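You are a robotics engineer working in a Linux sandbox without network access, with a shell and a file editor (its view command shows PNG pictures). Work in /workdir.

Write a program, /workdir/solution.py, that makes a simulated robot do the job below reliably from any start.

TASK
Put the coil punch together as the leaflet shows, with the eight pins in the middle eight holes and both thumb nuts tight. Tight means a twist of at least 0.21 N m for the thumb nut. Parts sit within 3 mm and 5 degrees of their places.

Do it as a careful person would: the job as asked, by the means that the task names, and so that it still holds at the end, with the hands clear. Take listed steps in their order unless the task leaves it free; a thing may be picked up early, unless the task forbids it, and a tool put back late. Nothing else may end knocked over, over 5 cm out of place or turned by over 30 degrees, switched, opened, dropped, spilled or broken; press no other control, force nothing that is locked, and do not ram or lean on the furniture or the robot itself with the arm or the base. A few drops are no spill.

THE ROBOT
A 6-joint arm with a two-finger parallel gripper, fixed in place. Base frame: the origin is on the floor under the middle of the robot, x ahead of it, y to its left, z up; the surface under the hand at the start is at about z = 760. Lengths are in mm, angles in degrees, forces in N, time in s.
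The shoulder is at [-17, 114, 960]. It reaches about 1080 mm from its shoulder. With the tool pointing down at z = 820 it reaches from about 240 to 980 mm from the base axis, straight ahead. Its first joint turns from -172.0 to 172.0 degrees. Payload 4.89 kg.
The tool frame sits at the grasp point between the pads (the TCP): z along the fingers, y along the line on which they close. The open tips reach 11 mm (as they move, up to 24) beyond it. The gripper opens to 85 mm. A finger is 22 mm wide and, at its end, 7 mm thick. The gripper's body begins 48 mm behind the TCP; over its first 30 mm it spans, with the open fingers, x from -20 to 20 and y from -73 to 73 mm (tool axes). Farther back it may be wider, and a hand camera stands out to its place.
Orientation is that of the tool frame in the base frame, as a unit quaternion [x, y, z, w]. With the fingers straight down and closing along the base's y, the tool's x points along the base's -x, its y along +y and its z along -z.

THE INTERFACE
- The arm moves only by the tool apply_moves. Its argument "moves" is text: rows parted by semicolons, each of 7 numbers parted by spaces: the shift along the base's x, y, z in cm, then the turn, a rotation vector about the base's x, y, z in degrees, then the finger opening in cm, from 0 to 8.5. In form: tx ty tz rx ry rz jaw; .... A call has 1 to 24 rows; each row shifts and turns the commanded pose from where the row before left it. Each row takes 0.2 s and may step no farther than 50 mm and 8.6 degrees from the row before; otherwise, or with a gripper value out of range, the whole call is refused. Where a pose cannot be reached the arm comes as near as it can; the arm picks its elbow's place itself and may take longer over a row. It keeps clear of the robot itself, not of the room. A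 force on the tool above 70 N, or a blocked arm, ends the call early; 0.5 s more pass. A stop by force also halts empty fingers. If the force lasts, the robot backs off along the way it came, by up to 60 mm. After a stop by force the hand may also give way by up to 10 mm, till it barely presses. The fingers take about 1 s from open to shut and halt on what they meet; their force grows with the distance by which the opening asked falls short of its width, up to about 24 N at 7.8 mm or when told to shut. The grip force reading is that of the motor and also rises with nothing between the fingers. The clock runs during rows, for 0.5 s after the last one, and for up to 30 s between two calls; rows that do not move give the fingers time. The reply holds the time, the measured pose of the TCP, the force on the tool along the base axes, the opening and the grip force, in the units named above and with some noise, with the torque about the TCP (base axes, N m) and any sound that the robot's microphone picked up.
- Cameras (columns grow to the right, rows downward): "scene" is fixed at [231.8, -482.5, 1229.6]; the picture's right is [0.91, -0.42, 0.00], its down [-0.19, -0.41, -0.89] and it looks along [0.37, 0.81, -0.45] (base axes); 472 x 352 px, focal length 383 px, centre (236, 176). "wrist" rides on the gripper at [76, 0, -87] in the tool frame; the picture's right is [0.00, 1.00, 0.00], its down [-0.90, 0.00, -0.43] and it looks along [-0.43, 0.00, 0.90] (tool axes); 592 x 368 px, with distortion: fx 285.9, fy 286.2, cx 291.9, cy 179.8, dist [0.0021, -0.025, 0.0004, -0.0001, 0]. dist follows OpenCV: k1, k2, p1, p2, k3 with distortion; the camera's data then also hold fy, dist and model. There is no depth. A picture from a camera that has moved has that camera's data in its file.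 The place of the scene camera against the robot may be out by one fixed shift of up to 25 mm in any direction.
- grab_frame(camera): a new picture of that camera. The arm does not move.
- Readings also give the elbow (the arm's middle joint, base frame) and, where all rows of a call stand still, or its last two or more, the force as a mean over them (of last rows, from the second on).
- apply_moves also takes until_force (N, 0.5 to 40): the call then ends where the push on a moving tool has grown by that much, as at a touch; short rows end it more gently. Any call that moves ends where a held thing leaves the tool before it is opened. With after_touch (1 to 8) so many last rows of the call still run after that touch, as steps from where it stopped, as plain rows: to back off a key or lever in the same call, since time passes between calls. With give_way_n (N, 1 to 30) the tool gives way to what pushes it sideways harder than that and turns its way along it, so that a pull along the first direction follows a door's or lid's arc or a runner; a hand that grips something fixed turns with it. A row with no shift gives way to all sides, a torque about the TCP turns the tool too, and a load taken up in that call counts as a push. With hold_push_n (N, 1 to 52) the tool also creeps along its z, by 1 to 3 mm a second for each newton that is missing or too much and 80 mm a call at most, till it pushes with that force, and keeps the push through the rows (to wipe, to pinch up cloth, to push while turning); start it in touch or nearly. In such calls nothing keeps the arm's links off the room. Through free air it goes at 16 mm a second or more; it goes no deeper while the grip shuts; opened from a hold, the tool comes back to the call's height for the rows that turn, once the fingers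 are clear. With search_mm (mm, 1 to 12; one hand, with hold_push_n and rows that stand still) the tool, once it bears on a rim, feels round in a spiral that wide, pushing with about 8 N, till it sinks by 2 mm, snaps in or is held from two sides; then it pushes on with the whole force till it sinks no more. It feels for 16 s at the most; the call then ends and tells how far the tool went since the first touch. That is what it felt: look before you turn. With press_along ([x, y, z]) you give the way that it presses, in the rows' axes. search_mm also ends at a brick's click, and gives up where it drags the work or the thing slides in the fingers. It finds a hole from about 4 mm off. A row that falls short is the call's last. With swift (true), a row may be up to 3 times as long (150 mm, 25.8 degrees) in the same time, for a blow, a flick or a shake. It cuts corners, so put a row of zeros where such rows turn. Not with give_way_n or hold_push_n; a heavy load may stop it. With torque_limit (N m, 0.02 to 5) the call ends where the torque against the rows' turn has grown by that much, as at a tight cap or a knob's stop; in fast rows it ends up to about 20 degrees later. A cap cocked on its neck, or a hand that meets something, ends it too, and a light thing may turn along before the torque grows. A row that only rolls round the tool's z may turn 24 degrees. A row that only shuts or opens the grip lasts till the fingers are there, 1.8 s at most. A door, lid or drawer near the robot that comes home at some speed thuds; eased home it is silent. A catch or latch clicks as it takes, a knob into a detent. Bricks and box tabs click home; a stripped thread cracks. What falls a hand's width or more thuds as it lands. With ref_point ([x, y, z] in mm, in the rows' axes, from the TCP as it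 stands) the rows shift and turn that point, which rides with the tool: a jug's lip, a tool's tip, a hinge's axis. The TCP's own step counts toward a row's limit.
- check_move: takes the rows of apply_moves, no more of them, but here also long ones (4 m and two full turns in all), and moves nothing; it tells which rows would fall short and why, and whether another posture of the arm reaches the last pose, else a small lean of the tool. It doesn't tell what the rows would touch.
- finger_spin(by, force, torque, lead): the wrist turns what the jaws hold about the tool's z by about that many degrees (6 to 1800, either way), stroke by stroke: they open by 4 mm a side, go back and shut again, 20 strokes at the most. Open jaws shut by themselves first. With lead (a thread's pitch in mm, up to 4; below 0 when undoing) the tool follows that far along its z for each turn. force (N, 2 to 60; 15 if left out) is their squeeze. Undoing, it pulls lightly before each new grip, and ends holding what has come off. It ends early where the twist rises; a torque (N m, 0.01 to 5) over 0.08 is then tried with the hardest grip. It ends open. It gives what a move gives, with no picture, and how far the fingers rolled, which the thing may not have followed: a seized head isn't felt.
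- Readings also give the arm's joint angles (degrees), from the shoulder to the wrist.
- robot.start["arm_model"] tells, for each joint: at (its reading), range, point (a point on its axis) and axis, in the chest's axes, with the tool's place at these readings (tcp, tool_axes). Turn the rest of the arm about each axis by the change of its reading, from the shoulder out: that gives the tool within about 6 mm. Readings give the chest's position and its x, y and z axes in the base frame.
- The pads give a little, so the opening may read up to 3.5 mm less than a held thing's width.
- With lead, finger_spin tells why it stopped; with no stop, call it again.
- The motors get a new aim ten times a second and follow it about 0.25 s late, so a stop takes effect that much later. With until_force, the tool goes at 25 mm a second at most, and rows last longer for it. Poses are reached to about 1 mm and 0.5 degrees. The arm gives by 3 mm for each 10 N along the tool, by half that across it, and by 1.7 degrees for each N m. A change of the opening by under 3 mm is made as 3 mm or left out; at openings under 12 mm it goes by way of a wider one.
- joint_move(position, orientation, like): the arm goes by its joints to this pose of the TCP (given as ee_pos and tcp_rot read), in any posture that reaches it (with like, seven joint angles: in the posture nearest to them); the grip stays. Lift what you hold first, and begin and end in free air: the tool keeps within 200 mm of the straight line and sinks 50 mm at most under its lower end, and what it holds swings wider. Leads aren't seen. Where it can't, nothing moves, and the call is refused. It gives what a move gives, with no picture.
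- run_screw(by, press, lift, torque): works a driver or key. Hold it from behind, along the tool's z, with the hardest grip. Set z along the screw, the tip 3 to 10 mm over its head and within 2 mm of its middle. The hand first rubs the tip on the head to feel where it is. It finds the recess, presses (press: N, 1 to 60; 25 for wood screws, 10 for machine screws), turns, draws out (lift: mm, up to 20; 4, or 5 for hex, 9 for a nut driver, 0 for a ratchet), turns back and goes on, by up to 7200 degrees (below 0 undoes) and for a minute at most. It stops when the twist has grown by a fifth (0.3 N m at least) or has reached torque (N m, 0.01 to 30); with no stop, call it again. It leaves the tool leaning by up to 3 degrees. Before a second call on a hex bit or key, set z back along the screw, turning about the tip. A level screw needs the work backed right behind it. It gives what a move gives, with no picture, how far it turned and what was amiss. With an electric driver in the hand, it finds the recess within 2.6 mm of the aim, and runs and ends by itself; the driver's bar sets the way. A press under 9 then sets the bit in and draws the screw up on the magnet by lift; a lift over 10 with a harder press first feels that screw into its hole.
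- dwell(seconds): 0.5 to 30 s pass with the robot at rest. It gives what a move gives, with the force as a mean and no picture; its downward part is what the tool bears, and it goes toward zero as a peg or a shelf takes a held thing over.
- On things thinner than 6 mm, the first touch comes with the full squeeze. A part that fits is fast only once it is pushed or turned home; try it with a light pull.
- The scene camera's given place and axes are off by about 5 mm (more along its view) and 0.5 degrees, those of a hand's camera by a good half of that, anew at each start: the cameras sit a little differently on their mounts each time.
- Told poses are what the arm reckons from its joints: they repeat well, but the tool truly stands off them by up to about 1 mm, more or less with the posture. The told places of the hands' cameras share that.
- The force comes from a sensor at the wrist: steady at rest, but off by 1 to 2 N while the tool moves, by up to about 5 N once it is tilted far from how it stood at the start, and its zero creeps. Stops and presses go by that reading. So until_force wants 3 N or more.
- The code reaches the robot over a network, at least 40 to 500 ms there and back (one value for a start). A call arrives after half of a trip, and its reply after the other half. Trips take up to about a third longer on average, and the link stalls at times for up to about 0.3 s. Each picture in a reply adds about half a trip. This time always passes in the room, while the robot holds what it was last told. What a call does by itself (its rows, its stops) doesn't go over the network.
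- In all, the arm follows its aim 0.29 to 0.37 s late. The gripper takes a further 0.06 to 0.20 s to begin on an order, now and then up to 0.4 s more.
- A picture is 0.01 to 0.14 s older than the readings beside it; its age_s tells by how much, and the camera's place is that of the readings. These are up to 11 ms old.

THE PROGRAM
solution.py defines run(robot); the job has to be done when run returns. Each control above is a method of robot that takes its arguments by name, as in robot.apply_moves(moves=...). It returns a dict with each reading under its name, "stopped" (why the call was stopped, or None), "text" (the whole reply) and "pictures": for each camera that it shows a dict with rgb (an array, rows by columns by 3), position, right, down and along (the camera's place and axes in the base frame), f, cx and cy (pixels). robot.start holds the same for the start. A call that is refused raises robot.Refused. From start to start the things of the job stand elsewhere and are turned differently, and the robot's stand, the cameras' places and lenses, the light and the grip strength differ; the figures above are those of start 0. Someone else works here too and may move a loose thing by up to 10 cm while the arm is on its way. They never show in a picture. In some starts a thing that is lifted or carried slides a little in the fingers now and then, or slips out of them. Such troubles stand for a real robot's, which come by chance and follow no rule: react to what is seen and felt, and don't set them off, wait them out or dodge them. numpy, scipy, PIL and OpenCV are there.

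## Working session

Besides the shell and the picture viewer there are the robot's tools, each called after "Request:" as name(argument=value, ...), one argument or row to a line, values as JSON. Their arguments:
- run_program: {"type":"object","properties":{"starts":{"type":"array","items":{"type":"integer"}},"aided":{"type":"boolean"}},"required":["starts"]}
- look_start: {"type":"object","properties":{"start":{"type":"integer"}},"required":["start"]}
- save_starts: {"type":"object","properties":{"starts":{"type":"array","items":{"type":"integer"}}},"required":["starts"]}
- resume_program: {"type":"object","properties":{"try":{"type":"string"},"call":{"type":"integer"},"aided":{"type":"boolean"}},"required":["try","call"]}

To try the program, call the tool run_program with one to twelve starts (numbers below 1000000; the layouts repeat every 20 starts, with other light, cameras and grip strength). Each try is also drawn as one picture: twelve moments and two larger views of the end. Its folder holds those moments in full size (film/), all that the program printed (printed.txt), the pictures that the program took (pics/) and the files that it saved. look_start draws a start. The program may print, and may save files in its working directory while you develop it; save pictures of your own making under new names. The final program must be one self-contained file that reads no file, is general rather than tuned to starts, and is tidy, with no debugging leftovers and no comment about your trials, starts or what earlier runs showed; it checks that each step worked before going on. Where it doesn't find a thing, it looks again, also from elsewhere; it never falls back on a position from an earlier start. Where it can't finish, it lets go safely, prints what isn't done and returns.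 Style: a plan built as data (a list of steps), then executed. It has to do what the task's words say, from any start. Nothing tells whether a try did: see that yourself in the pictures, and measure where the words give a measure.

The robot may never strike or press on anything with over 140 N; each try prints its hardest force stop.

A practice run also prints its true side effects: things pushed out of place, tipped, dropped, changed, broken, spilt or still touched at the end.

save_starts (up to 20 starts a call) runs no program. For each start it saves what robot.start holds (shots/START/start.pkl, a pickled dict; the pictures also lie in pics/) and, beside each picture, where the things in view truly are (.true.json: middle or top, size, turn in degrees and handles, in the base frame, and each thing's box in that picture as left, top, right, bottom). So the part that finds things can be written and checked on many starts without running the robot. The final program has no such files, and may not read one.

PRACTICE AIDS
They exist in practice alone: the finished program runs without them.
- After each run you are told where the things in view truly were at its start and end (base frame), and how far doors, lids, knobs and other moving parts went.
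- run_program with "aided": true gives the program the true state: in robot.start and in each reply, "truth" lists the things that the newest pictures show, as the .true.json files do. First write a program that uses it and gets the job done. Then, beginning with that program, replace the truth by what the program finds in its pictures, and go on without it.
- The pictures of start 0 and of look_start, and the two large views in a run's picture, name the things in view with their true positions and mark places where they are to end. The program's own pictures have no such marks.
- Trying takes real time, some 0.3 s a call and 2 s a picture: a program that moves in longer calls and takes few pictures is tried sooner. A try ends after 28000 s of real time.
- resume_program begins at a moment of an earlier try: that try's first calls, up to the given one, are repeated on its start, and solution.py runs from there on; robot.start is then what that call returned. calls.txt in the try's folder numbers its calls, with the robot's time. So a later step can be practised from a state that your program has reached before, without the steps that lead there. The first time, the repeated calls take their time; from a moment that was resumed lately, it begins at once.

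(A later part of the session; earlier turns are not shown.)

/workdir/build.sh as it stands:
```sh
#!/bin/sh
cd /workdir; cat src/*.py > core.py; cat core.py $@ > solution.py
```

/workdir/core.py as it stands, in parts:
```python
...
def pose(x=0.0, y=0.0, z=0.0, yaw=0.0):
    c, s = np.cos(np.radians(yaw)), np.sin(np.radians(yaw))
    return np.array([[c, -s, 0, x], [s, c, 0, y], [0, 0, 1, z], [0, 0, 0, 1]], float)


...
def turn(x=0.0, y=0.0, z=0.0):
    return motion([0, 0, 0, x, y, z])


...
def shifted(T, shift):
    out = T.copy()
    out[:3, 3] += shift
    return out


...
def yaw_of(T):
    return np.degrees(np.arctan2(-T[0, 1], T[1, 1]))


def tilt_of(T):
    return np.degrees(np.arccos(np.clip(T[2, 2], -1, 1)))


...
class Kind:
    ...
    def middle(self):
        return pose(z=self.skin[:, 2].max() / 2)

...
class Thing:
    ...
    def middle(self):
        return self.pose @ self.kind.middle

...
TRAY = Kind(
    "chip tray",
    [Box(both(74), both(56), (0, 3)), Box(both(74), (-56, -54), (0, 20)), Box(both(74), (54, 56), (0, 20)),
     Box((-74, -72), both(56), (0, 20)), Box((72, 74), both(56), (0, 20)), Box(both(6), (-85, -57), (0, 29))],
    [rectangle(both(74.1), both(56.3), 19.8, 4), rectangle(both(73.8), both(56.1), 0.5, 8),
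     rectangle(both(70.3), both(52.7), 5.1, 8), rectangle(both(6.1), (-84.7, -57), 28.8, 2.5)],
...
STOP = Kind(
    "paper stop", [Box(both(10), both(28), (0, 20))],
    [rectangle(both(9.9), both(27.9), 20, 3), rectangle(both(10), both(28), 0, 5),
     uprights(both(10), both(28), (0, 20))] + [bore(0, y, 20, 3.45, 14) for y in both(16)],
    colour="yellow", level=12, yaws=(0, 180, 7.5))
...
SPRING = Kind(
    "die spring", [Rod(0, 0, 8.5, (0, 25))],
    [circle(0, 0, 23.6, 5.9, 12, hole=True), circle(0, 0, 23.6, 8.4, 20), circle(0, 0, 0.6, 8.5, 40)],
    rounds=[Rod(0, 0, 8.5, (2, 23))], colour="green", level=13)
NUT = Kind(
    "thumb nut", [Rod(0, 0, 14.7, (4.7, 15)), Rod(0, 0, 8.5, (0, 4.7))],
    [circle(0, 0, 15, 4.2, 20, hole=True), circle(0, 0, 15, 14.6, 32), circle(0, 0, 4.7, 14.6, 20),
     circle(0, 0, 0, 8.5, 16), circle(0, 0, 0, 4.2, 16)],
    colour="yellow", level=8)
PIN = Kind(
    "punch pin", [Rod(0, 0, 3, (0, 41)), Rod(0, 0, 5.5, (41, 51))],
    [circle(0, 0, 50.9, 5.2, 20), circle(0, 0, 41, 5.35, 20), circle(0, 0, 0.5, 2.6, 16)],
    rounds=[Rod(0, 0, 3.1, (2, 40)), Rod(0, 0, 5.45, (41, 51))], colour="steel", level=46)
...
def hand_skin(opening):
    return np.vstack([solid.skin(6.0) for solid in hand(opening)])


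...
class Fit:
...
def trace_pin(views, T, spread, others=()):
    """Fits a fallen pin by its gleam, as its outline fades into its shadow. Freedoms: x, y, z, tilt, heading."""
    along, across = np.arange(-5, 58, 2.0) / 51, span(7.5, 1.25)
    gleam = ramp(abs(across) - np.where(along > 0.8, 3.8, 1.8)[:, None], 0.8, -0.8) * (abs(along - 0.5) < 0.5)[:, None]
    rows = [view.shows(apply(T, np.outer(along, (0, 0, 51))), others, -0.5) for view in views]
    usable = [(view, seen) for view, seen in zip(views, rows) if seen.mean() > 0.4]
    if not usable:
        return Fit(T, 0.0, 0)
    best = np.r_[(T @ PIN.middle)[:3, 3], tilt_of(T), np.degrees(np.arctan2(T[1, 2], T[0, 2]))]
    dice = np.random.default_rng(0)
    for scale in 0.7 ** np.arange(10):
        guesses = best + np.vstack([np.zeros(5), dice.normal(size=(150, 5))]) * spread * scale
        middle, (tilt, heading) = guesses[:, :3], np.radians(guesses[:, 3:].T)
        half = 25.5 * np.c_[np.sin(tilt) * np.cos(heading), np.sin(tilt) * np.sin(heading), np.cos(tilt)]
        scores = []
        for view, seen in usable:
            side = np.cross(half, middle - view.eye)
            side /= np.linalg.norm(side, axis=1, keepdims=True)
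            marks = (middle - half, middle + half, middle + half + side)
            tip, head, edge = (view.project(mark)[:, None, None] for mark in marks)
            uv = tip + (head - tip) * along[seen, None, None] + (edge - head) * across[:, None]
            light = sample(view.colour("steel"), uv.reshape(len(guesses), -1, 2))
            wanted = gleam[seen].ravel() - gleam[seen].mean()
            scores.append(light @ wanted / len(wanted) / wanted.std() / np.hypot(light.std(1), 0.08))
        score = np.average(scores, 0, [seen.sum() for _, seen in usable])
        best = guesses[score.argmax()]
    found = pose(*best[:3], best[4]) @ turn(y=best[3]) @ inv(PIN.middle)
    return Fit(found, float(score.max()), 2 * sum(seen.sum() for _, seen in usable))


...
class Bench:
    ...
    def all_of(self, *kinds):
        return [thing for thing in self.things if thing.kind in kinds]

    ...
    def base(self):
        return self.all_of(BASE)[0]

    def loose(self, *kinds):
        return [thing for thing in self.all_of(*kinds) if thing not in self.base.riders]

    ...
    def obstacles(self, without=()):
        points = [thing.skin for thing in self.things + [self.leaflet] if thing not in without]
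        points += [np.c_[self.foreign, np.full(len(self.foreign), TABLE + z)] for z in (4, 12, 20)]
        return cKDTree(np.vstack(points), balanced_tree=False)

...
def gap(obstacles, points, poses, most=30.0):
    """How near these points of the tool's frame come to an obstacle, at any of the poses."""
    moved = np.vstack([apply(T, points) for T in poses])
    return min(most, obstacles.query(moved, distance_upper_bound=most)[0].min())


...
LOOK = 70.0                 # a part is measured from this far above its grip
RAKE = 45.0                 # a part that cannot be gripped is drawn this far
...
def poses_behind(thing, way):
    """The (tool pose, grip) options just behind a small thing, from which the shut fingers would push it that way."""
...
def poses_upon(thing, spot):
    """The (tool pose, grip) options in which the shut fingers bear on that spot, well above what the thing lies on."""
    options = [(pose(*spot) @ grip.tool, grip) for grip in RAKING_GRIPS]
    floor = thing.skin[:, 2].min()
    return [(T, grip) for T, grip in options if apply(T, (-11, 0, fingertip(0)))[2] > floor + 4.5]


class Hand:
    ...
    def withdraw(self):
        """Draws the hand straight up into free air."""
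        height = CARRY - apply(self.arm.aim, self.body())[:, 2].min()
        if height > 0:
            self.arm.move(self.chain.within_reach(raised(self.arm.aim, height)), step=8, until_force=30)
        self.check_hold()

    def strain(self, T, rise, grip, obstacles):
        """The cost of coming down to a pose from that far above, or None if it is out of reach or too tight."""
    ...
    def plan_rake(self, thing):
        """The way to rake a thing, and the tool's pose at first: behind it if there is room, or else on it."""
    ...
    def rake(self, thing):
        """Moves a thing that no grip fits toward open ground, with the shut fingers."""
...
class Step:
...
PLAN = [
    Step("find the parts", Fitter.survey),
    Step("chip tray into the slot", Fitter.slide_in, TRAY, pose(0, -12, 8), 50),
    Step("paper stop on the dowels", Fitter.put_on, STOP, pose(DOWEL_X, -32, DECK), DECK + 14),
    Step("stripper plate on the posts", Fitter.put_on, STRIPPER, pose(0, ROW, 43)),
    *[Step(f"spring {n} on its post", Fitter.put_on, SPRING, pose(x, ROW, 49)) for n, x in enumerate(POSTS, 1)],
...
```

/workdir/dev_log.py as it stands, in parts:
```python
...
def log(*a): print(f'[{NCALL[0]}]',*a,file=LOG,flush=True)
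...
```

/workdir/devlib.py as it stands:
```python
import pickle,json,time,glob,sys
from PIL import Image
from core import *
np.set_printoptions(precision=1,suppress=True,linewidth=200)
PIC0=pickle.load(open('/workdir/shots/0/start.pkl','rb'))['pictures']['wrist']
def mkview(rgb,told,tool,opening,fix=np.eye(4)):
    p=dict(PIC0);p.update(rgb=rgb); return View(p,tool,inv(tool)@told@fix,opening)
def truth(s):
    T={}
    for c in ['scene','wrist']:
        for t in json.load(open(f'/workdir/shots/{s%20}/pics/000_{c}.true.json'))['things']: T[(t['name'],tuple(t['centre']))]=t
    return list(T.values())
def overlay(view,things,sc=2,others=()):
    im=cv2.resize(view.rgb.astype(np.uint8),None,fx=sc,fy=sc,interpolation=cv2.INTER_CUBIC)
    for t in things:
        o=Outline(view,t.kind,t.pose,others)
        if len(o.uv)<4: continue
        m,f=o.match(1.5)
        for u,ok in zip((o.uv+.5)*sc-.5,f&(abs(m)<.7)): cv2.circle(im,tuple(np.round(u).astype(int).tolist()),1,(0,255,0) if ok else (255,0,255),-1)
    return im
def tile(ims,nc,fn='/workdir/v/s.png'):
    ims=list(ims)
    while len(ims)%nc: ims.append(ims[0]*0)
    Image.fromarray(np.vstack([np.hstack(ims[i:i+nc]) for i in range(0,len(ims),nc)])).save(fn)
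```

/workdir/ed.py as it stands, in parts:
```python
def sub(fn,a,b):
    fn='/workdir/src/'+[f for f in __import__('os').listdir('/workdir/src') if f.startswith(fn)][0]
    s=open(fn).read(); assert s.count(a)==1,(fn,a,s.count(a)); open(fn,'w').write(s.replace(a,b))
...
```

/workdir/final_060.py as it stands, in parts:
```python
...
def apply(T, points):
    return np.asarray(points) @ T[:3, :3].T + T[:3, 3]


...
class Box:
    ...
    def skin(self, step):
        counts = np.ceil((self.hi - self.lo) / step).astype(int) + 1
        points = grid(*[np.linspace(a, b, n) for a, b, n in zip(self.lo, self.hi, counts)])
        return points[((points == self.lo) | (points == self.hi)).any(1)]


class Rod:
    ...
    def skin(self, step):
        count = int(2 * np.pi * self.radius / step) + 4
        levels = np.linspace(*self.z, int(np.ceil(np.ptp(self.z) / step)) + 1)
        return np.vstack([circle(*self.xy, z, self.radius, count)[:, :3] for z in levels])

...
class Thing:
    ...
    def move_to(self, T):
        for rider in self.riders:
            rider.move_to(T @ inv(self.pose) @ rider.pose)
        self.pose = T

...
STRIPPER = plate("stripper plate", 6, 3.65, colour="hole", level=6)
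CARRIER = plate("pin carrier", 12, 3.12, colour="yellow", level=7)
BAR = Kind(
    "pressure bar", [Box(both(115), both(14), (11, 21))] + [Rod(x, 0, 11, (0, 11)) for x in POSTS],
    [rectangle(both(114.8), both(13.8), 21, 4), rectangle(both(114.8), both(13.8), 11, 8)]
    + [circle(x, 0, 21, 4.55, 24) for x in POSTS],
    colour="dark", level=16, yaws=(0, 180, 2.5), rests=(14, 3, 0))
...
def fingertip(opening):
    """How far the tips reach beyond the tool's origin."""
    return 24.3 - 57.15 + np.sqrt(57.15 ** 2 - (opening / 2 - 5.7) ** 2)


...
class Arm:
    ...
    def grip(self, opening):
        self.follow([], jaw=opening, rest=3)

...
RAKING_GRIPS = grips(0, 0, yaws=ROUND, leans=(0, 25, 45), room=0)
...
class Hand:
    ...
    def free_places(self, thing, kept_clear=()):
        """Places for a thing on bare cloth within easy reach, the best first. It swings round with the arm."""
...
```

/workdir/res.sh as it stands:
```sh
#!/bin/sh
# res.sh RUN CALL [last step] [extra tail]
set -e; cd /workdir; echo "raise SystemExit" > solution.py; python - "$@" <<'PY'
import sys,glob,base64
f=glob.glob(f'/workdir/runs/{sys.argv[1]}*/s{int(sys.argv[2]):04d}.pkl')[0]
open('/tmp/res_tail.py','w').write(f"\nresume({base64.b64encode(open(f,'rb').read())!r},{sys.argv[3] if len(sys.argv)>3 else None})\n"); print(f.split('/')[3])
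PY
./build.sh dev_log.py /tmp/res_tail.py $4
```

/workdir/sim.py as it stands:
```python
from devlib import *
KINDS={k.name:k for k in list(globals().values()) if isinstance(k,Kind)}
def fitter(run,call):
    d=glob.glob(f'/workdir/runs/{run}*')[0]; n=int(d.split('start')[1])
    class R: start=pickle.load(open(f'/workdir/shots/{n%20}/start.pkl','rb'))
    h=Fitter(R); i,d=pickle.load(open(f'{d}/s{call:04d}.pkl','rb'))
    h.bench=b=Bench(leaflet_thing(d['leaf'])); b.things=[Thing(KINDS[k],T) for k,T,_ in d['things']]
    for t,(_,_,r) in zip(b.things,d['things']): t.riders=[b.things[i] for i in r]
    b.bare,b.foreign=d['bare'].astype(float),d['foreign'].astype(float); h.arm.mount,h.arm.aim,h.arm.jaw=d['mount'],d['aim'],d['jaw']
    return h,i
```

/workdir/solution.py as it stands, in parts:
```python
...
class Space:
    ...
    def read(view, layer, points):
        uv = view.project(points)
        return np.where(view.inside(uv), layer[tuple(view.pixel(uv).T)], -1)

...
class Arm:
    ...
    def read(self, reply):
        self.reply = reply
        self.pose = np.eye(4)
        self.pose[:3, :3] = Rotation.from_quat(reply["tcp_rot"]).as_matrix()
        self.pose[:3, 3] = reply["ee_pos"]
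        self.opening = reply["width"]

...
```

```bash
cd /workdir && cat ed.py && python - <<'E'
from ed import *
sub('c_','''    best = np.r_[(T @ PIN.middle)[:3, 3], tilt_of(T), np.degrees(np.arctan2(T[1, 2], T[0, 2]))]
''','''    best = first = np.r_[(T @ PIN.middle)[:3, 3], tilt_of(T), np.degrees(np.arctan2(T[1, 2], T[0, 2]))]
''')
sub('c_','''    found = pose(*best[:3], best[4]) @ turn(y=best[3]) @ inv(PIN.middle)
    return Fit(found, float(score.max())''','''    before, after = (pose(*values[:3], values[4]) @ turn(y=values[3]) for values in (first, best))
    return Fit(after @ inv(before) @ T, float(score.max())''')
E
grep -n "trace_pin\|squared_up" src/*.py; ./build.sh; cat > t_rp2.py <<'E'
from sim import *
import core
f,_=fitter('061_start147',343); b=f.bench
th=[t for t in b.all_of(PIN) if tilt_of(t.pose)>50][0]; obs=b.obstacles(without=[th]); B=inv(b.base.pose)
print((B@th.middle)[:3,3],(B@th.pose)[:3,2], yaw_of(b.base.pose))
for h in (40,60,80,220,240):
    way=pose(yaw=h)[:3,0]*RAKE; opts=list(poses_behind(th,way)); n=[0,0,0]
    for T,g in opts:
        ends=[T,shifted(T,way)]
        if gap(obs,hand_skin(0),[shifted(T,way/2),*ends],3)>2:
            n[0]+=1; c=[f.strain(e,LOOK,g,obs) for e in ends]; n[1]+=None not in c
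    print(h,(B[:3,:3]@way),len(opts),n)
E
OMP_NUM_THREADS=1 python t_rp2.py
```

```text
def sub(fn,a,b):
    fn='/workdir/src/'+[f for f in __import__('os').listdir('/workdir/src') if f.startswith(fn)][0]
    s=open(fn).read(); assert s.count(a)==1,(fn,a,s.count(a)); open(fn,'w').write(s.replace(a,b))
def cut(fn,a,b,new):
    """replace from a up to (not including) b"""
    fn='/workdir/src/'+[f for f in __import__('os').listdir('/workdir/src') if f.startswith(fn)][0]
    s=open(fn).read(); assert s.count(a)==1,(fn,a,s.count(a)); i=s.index(a); j=s.index(b,i) if b else len(s); open(fn,'w').write(s[:i]+new+s[j:])
src/c_view.py:228:def trace_pin(views, T, spread, others=()):
src/c_view.py:266:        return trace_pin(views, T, (reach / 2, reach / 2, 0, 0, swing), others)
src/d2_hunt.py:151:            fits.append(trace_pin(views, alike, (2.5, 2.5, 3, 14, 6), others))
src/f_bench.py:225:def squared_up(kind, T):
src/g_hand.py:235:        thing.pose = squared_up(kind, fits[0].pose)
[136.9  26.6   5. ] [0.2 1.  0.1] -36.6866974820451
40 [10.4 43.8 -0. ] 235 [0, 0, 0]
60 [-5.2 44.7 -0. ] 235 [3, 0, 0]
80 [-20.2  40.2  -0. ] 235 [0, 0, 0]
220 [-10.4 -43.8   0. ] 235 [4, 0, 0]
240 [  5.2 -44.7   0. ] 235 [1, 0, 0]
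```

```bash
cd /workdir && ./res.sh 062_start147 422 8 && python -c "import ast;ast.parse(open('solution.py').read())"
```

```text
062_start147
```

Request:
resume_program(
  try="062_start147",
  call=422,
)

```text
start 147: the program ran to its end; ended at 1069 s after 77 calls; force stops 0; side effects: none; picture: runs/063_start147/film.png
truly, at the start (base frame, mm): punch base middle [424.0, 305.0, 823.0], turned -66.0 degrees; chip tray middle [674.0, 231.0, 775.0], turned 168.0 degrees; paper stop middle [598.0, -258.0, 770.0], turned -61.0 degrees; stripper plate middle [593.0, 543.0, 777.0], turned -81.0 degrees; pin carrier middle [657.0, 553.0, 780.0], turned -81.0 degrees; pressure bar middle [721.0, 563.0, 784.0], turned -81.0 degrees; punch pin middle [626.0, 23.0, 790.0], turned -81.0 degrees; punch pin middle [631.0, -7.0, 790.0], turned -81.0 degrees; punch pin middle [636.0, -37.0, 790.0], turned -81.0 degrees; punch pin middle [640.0, -66.0, 790.0], turned -81.0 degrees; punch pin middle [661.0, 28.0, 790.0], turned -81.0 degrees; punch pin middle [666.0, -1.0, 790.0], turned -81.0 degrees; punch pin middle [671.0, -31.0, 790.0], turned -81.0 degrees; punch pin middle [676.0, -60.0, 790.0], turned -81.0 degrees; die spring middle [733.0, 6.0, 772.0], turned -172.0 degrees; die spring middle [549.0, 63.0, 772.0], turned 125.0 degrees
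truly, at the end (base frame, mm): punch base middle [537.0, 273.0, 823.0], turned -36.0 degrees; chip tray middle [521.0, 252.0, 783.0], turned -37.0 degrees; paper stop middle [468.0, 284.0, 810.0], turned -37.0 degrees; stripper plate middle [552.0, 293.0, 806.0], turned -36.0 degrees; pin carrier middle [553.0, 292.0, 840.0], turned -36.0 degrees; pressure bar middle [721.0, 563.0, 784.0], turned -81.0 degrees; punch pin middle [517.0, 319.0, 831.0], turned -91.0 degrees; punch pin middle [631.0, -7.0, 790.0], turned -81.0 degrees; punch pin middle [636.0, -36.0, 790.0], turned -81.0 degrees; punch pin middle [640.0, -66.0, 790.0], turned -81.0 degrees; punch pin middle [662.0, 29.0, 790.0], turned -81.0 degrees; punch pin middle [666.0, -1.0, 790.0], turned -81.0 degrees; punch pin middle [671.0, -31.0, 790.0], turned -81.0 degrees; punch pin middle [676.0, -60.0, 790.0], turned -81.0 degrees; die spring middle [631.0, 235.0, 821.0], turned -168.0 degrees; die spring middle [474.0, 350.0, 821.0], turned 157.0 degrees
The coil punch is put together.
```

```bash
cd /workdir && ./lg 063_start147 | grep -v settle | head -50; OMP_NUM_THREADS=1 timeout 400 python t_rk.py 14 1 & cd /workdir; OMP_NUM_THREADS=1 timeout 400 python t_rk.py 14 2; wait
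```

```text
[422] == 7 pin 1 in its hole t=912 cpu=1
[426] take punch pin w 51 tilt 86 tool tilt 10
[432] move 11 {6} OK z 24.8 yaw 136.1 tilt 10.0 F [-0.7 0.4 0.5] M [-0.08 -0.09 -0.02] w 61.2
[433] move 4 {4} OK z 20.8 yaw 136.1 tilt 10.0 F [-0.3 0.7 0.8] M [-0.1 -0.06 -0.02] w 61.2
[435] move 6 {25} OK z 51.1 yaw 136.1 tilt 9.9 F [-0.8 0. 0.4] M [0.01 -0.12 -0.05] w 51.2
[436] set_down [725. 145. 763.] tilt 86 tool tilt 10
[440] fit weigh_up punch pin [1] d [-0.26 -0.03 0.23 1.18 0.36 0.] at [723.5 147.1 824.8] -167.32 sup 0.71/62
[442] move 13 {6} STOP row 13: F z 25.3 yaw -77.9 tilt 9.7 F [-0.5 0.7 1.1] M [-0.11 -0.07 -0.03] w 51.2
[443] move 12 {3} STOP row 3: F z 25.3 yaw -77.9 tilt 9.7 F [-0.5 0.6 1.1] M [-0.1 -0.09 -0.03] w 51.2
[450] take punch pin w 11 tilt 86 tool tilt 15
[456] move 11 {6} OK z 30.6 yaw 13.0 tilt 14.9 F [-0.5 0.4 0.5] M [-0.06 -0.02 -0.04] w 19.6
[457] move 4 {4} OK z 27.1 yaw 13.0 tilt 15.1 F [-0.3 0.6 0.5] M [-0.1 0.01 -0.04] w 19.6
[459] move 6 {25} OK z 57.1 yaw 13.0 tilt 14.9 F [0.1 0.7 0.] M [-0.1 0.04 -0.05] w 10.8
[460] set_down [627. 23. 780.] tilt 0 tool tilt 71
[463] fit weigh_up punch pin [4] d [1.04 -0.25 0.58 -0.21 0.63 -0.] at [626.4 22.4 826.4] -141.58 sup 0.65/57
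[463] fit weigh_up punch pin [4] d [-0.57 -0.12 0.56 -0.24 -0.24 0.] at [626.1 22.4 826.4] -141.61 sup 0.73/56
[463] fit weigh_up punch pin [4] d [-0.71 -0.19 0.59 -0.38 -0.1 -0.] at [624.7 21.2 822.7] -141.75 sup 0.93/57
[463] fit measure pin block [4] d [0.11 0.64 0.09 -0. 0. -0.95] at [651.1 -20.8 759.1] 98.75 sup 0.95/22
[466] move 14 {4} STOP row 10: F z 76.4 yaw 39.1 tilt 71.9 F [-1.6 -1.1 3.6] M [0.26 -0.41 -0.02] w 10.8
[467] move 6 {25} OK z 106.4 yaw 39.2 tilt 71.9 F [-2.1 -0.9 2.4] M [0.22 -0.4 0.] w 10.8
[470] fit weigh_up punch pin [5] d [-0.77 -0.12 0.18 -0.15 0.73 0.] at [625.8 20.7 824.7] -141.36 sup 0.88/57
[470] fit measure pin block [5] d [-0.27 -0. 0.16 -0. 0. 0.04] at [650.9 -20.8 759.3] 98.8 sup 0.95/21
[472] move 14 {4} OK z 67.2 yaw 39.2 tilt 70.8 F [-2. -1.1 2.9] M [0.29 -0.45 0.] w 10.8
[478] fit measure punch pin [6] d [0.22 -0.31 0.09 -0. 0. -0.] at [626.4 22.6 763.4] 138.8 sup 0.86/50
[478] take punch pin w 11 tilt 0 tool tilt 0
[480] move 11 {6} OK z 74.9 yaw -41.4 tilt 0.3 F [-0.8 -0.3 0.2] M [0.03 -0.11 -0.01] w 22.8
[481] move 4 {4} OK z 70.8 yaw -41.4 tilt 0.3 F [-1.1 -0.2 0.8] M [0.01 -0.16 -0.03] w 22.8
[483] move 6 {25} OK z 100.5 yaw -41.4 tilt 0.3 F [0. 0.2 -0.6] M [-0.04 0.02 -0.03] w 10.8
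[488] fit weigh_up punch pin [7] d [0.42 -0.3 -0.02 -0.53 -0.95 -0.] at [534.3 343.3 858.3] -36.72 sup 0.93/57
[488] fit measure pin carrier [7] d [-0.46 0.15 0.01 -0. 0. -0.14] at [553.5 292.9 833.5] -36.83 sup 0.94/138
[493] move 9 {4} OK z 146.4 yaw 143.3 tilt 0.6 F [-0.4 -0.5 0.9] M [0.06 -0.04 -0.01] w 10.8
[494] move 11 {5} OK z 114.9 yaw 143.3 tilt 0.6 F [-0.4 0.7 0.6] M [-0.1 -0.04 -0.01] w 10.8
[495] move 5 {3} STOP row 5: F z 111.8 yaw 143.3 tilt 0.6 F [-0.6 0.1 1.3] M [-0.03 -0.07 -0.01] w 10.8
[498] fit leave punch pin [8] d [0.51 0.4 -0.24 -0.06 0.08 0.] at [518.2 319.3 804.2] -36.69 sup 0.77/30
[499] move 1 {30} OK z 210.1 yaw 143.3 tilt 0.6 F [-0.8 0.6 0.4] M [-0.1 -0.09 -0.04] w 23.2
[499] END
start106 14 punch pin [  11. -100.] y48 t86 gap 5 ['top l0', 'grip11'] 17s
start126 5 die spring [-52.  82.] y164 t90 gap 7 ['push l0', 'grip25'] 29s
start132 14 punch pin [-65. -74.] y-9 t87 gap 3 ['top l0', 'grip11'] 16s
start112 4 die spring [114.  78.] y12 t0 gap 4 ['push l25', 'grip18'] 36s
start122 17 thumb nut [-82.  83.] y14 t0 gap 3 ['top l0', 'top l0', 'top l0', 'top l0', 'push l12'] 68s
[(('die spring', 'push', 2), 2), (('punch pin', 'grip', 1), 9), (('punch pin', 'top', 2), 1), (('thumb nut', 'grip', 1), 2)]
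start111 11 punch pin [150. -12.] y-45 t87 gap 6 ['push l25', 'grip11'] 18s
start116 4 die spring [-88.  84.] y47 t90 gap 4 ['push l0', 'grip18'] 20s
[(('die spring', 'grip', 1), 1), (('die spring', 'push', 2), 1), (('punch pin', 'grip', 1), 3), (('punch pin', 'push', 2), 1), (('punch pin', 'top', 2), 1), (('thumb nut', 'grip', 1), 6), (('thumb nut', 'top', 5), 1)]
```

```bash
cd /workdir && cat dev_x.py | head -30; ls runs/061_start144/s*.pkl | head -4; ls runs/061_start145/s*.pkl | head -4; cat > dev_rk.py <<'E'

def _rk(f,s):
    b=f.bench
    for kind in (SPRING,NUT,STOP,TRAY):
        for th in b.loose(kind)[:1]:
            p=th.middle[:3,3].copy(); log('RAKE',kind.name,p)
            try:
                f.rake(th); log('RAKED',kind.name,'way',f.rakes[-1][1],'moved',th.middle[:3,3]-p,'tilt',round(tilt_of(th.pose)))
            except Trouble as t: log('RAKED fail',t); f.withdraw()
PLAN[:]=[Step('rake',_rk)]
E
```

```text
_left.update({'thumb nut':5})
runs/061_start144/s0000.pkl
runs/061_start144/s0035.pkl
runs/061_start144/s0089.pkl
runs/061_start144/s0122.pkl
runs/061_start145/s0000.pkl
runs/061_start145/s0035.pkl
runs/061_start145/s0098.pkl
runs/061_start145/s0147.pkl
```

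```bash
cd /workdir && ./res.sh 061_start144 35 2 dev_rk.py && python -c "import ast;ast.parse(open('solution.py').read())"
```

```text
061_start144
```

Request:
resume_program(
  try="061_start144",
  call=35,
)

```text
start 144: the program ran to its end; ended at 244 s after 88 calls; force stops 0; side effects: none; picture: runs/064_start144/film.png
truly, at the start (base frame, mm): punch base middle [750.0, 301.0, 823.0], turned -94.0 degrees; chip tray middle [990.0, 11.0, 775.0], turned 83.0 degrees; paper stop middle [634.0, 178.0, 770.0], turned 16.0 degrees; stripper plate middle [625.0, 607.0, 777.0], turned -85.0 degrees; pin carrier middle [690.0, 612.0, 780.0], turned -85.0 degrees; pressure bar middle [755.0, 617.0, 784.0], turned -85.0 degrees; punch pin middle [741.0, 119.0, 790.0], turned -112.0 degrees; punch pin middle [730.0, 91.0, 790.0], turned -112.0 degrees; punch pin middle [719.0, 63.0, 790.0], turned -112.0 degrees; punch pin middle [708.0, 35.0, 790.0], turned -112.0 degrees; punch pin middle [775.0, 106.0, 790.0], turned -112.0 degrees; punch pin middle [764.0, 78.0, 790.0], turned -112.0 degrees; punch pin middle [753.0, 50.0, 790.0], turned -112.0 degrees; punch pin middle [741.0, 22.0, 790.0], turned -112.0 degrees; die spring middle [494.0, 102.0, 772.0], turned 171.0 degrees; die spring middle [561.0, 145.0, 772.0], turned 132.0 degrees
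truly, at the end (base frame, mm): punch base middle [750.0, 301.0, 823.0], turned -94.0 degrees; chip tray middle [990.0, 11.0, 775.0], turned 83.0 degrees; paper stop middle [627.0, 222.0, 770.0], turned 16.0 degrees; stripper plate middle [625.0, 607.0, 777.0], turned -85.0 degrees; pin carrier middle [690.0, 612.0, 780.0], turned -85.0 degrees; pressure bar middle [755.0, 617.0, 784.0], turned -85.0 degrees; punch pin middle [741.0, 119.0, 790.0], turned -112.0 degrees; punch pin middle [730.0, 91.0, 790.0], turned -112.0 degrees; punch pin middle [719.0, 63.0, 790.0], turned -112.0 degrees; punch pin middle [708.0, 35.0, 790.0], turned -112.0 degrees; punch pin middle [775.0, 106.0, 790.0], turned -112.0 degrees; punch pin middle [764.0, 78.0, 790.0], turned -112.0 degrees; punch pin middle [753.0, 50.0, 790.0], turned -112.0 degrees; punch pin middle [741.0, 22.0, 790.0], turned -112.0 degrees; die spring middle [531.0, 109.0, 772.0], turned 177.0 degrees; die spring middle [561.0, 145.0, 772.0], turned 132.0 degrees
The coil punch is put together.
```

```bash
cd /workdir && ./lg 064_start144 | grep -v 'settle\|fit' | head -50
```

```text
[35] RAKE die spring [494.67 102.75 772.5]
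[41] move 7 {4} OK z 42.0 yaw 19.9 tilt 0.2 F [-1. 0.3 0.2] M [-0.03 -0.15 0.] w 0.0
[42] move 16 {4} OK z 25.9 yaw 19.9 tilt 0.2 F [-1.2 0.7 0.] M [-0.1 -0.18 0.02] w 0.0
[43] move 15 {10} OK z 25.9 yaw 19.9 tilt 0.2 F [-1.3 -0.5 0.1] M [0.05 -0.17 -0.01] w 0.0
[54] HUNT die spring [0, 1, 2] [530. 109. 773.] t6 y0 0.81/216
[64] HUNT die spring [3, 4, 5] [531. 109. 773.] t1 y160 0.89/217
[64] RAKED die spring way [45. 0. 0.] moved [36.25 6.52 0.] tilt 0
[64] RAKE thumb nut [701.61 -38.72 767.5]
[70] move 7 {4} OK z 41.1 yaw 59.9 tilt 0.1 F [-0.7 0.4 0.1] M [-0.05 -0.11 0.] w 0.0
[71] move 16 {4} OK z 24.9 yaw 59.9 tilt 0.1 F [-0.6 -0.9 -0.9] M [0.12 -0.09 0.01] w 0.0
[72] move 15 {10} OK z 25.6 yaw 59.9 tilt 0.1 F [-0.7 0.2 -1.3] M [-0.02 -0.1 -0.01] w 0.0
[83] HUNT thumb nut [6, 7, 8] [685. -71. 765.] t3 y0 0.74/192
[93] HUNT thumb nut [9, 10, 11] [684. -71. 767.] t1 y-60 0.75/189
[93] RAKED thumb nut way [-22.5 -38.97 0.] moved [-17.24 -32.77 0.] tilt 0
[93] RAKE paper stop [634.66 177.48 770.]
[99] move 7 {4} OK z 53.7 yaw 0.2 tilt 0.1 F [-1.2 -0.9 -0.8] M [0.13 -0.18 0.] w 0.0
[100] move 16 {4} STOP row 13: F z 43.9 yaw 0.2 tilt 0.1 F [-1.3 -0.4 -0.4] M [0.05 -0.19 0.] w 0.0
[101] move 15 {'hold_push_n': 6, 'press_along': [0, 0, -1]} OK z 43.7 yaw 0.2 tilt 0.4 F [-0.5 -2.5 5.4] M [0.11 -0.07 0.01] w 0.0
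[112] HUNT paper stop [12, 13, 14] [627. 222. 770.] t2 y-164 0.88/327
[122] HUNT paper stop [15, 16, 17] [627. 222. 769.] t1 y-164 0.87/318
[122] RAKED paper stop way [-7.81 44.32 0.] moved [-7.41 44.79 0.] tilt 0
[122] RAKE chip tray [978.73 13.49 774.5]
[122] TROUBLE there is no grip for the chip tray
[122] RAKED fail there is no grip for the chip tray
[123] move 1 {30} OK z 207.7 yaw -78.7 tilt 0.3 F [-1.2 -0.6 -1.] M [0.09 -0.18 -0.01] w 85.2
[123] END
```

```bash
cd /workdir && python - <<'E'
from ed import *
sub('g_','''    """The (tool pose, grip) options in which the shut fingers bear on that spot, well above what the thing lies on."""
    options = [(pose(*spot) @ grip.tool, grip) for grip in RAKING_GRIPS]
    floor = thing.skin[:, 2].min()
    return [(T, grip) for T, grip in options if apply(T, (-11, 0, fingertip(0)))[2] > floor + 4.5]
''','''    """The (tool pose, grip) options in which the shut fingers bear on that spot, clear of what the thing lies on."""
    options = [(pose(*spot) @ grip.tool, grip) for grip in RAKING_GRIPS]
    lowest = min(thing.skin[:, 2].min() + 4.5, spot[2] - 0.5)
    return [(T, grip) for T, grip in options if apply(T, (-11, 0, fingertip(0)))[2] > lowest]
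''')
E
./build.sh; cat > t_rp3.py <<'E'
from sim import *
import importlib.util
sp=importlib.util.spec_from_file_location('old','/workdir/final_060.py'); old=importlib.util.module_from_spec(sp); sys.modules['old']=old; sp.loader.exec_module(old)
for run in ('061_start144','061_start145','061_start146','061_start148'):
    f,_=fitter(run,int(sorted(glob.glob(f'/workdir/runs/{run}/s*.pkl'))[1][-8:-4])); b=f.bench
    for kind in (TRAY,STRIPPER,BAR,CARRIER):
        th=b.loose(kind)[0]; t=time.time()
        if kind is not TRAY:
            th.move_to(f.free_places(th)[0])
        try: way,goal=f.plan_rake(th); r='way %s tip %s lean %.0f'%(way[:2],(inv(th.pose)@goal@pose(z=fingertip(0)))[:3,3],180-tilt_of(goal))
        except Trouble as e: r=str(e)
        print(run,kind.name,th.pose[:3,3],r,'%.0fs'%(time.time()-t),flush=True)
E
OMP_NUM_THREADS=1 timeout 500 python t_rp3.py
```

```text
061_start144 chip tray [978.7  13.5 760. ] way [-45.   0.] tip [  4.8 -12.   -0.7] lean 12 4s
061_start144 stripper plate [520. 360. 760.] way [34.5 28.9] tip [-0.  -2.4  0. ] lean 0 1s
061_start144 pressure bar [ 540. -160.  760.] way [ 42.3 -15.4] tip [ 0.  0. 15.] lean 0 0sTraceback (most recent call last):
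  File "/workdir/t_rp3.py", line 9, in <module>
    th.move_to(f.free_places(th)[0])
               ~~~~~~~~~~~~~~~~~^^^
IndexError: list index out of range
```

```bash
cd /workdir && sed -i 's/for kind in (SPRING,NUT,STOP,TRAY)/for kind in (TRAY,)/' dev_rk.py && ./res.sh 061_start144 35 2 dev_rk.py && python -c "import ast;ast.parse(open('solution.py').read())" && awk 'length>120' core.py; diff final_060.py core.py | grep -c '^[<>]'; python -m pyflakes core.py 2>&1 | head
```

```text
061_start144
105
python3.13: No module named pyflakes
```

Request:
resume_program(
  try="061_start144",
  call=35,
)

```text
start 144: the program ran to its end; ended at 153 s after 32 calls; force stops 0; side effects: none; picture: runs/065_start144/film.png
truly, at the start (base frame, mm): punch base middle [750.0, 301.0, 823.0], turned -94.0 degrees; chip tray middle [990.0, 11.0, 775.0], turned 83.0 degrees; paper stop middle [634.0, 178.0, 770.0], turned 16.0 degrees; stripper plate middle [625.0, 607.0, 777.0], turned -85.0 degrees; pin carrier middle [690.0, 612.0, 780.0], turned -85.0 degrees; pressure bar middle [755.0, 617.0, 784.0], turned -85.0 degrees; punch pin middle [741.0, 119.0, 790.0], turned -112.0 degrees; punch pin middle [730.0, 91.0, 790.0], turned -112.0 degrees; punch pin middle [719.0, 63.0, 790.0], turned -112.0 degrees; punch pin middle [708.0, 35.0, 790.0], turned -112.0 degrees; punch pin middle [775.0, 106.0, 790.0], turned -112.0 degrees; punch pin middle [764.0, 78.0, 790.0], turned -112.0 degrees; punch pin middle [753.0, 50.0, 790.0], turned -112.0 degrees; punch pin middle [741.0, 22.0, 790.0], turned -112.0 degrees; die spring middle [494.0, 102.0, 772.0], turned 171.0 degrees; die spring middle [561.0, 145.0, 772.0], turned 132.0 degrees
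truly, at the end (base frame, mm): punch base middle [750.0, 301.0, 823.0], turned -94.0 degrees; chip tray middle [946.0, 11.0, 775.0], turned 83.0 degrees; paper stop middle [634.0, 178.0, 770.0], turned 16.0 degrees; stripper plate middle [625.0, 607.0, 777.0], turned -85.0 degrees; pin carrier middle [690.0, 612.0, 780.0], turned -85.0 degrees; pressure bar middle [755.0, 617.0, 784.0], turned -85.0 degrees; punch pin middle [741.0, 119.0, 790.0], turned -112.0 degrees; punch pin middle [730.0, 91.0, 790.0], turned -112.0 degrees; punch pin middle [719.0, 63.0, 790.0], turned -112.0 degrees; punch pin middle [708.0, 35.0, 790.0], turned -112.0 degrees; punch pin middle [775.0, 106.0, 790.0], turned -112.0 degrees; punch pin middle [764.0, 78.0, 790.0], turned -112.0 degrees; punch pin middle [753.0, 50.0, 790.0], turned -112.0 degrees; punch pin middle [741.0, 22.0, 790.0], turned -112.0 degrees; die spring middle [494.0, 102.0, 772.0], turned 171.0 degrees; die spring middle [561.0, 145.0, 772.0], turned 132.0 degrees
The coil punch is put together.
```

```bash
cd /workdir && ./build.sh && cp solution.py final_066.py && rm -rf /tmp/src_066 && cp -r src /tmp/src_066 && python -c "import solution" && md5sum solution.py && grep -n "open(\|pickle\|truth\|TODO\|start [0-9]" solution.py
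```

```text
0750235e4566041d2f68b14ecb728dee  solution.py
```

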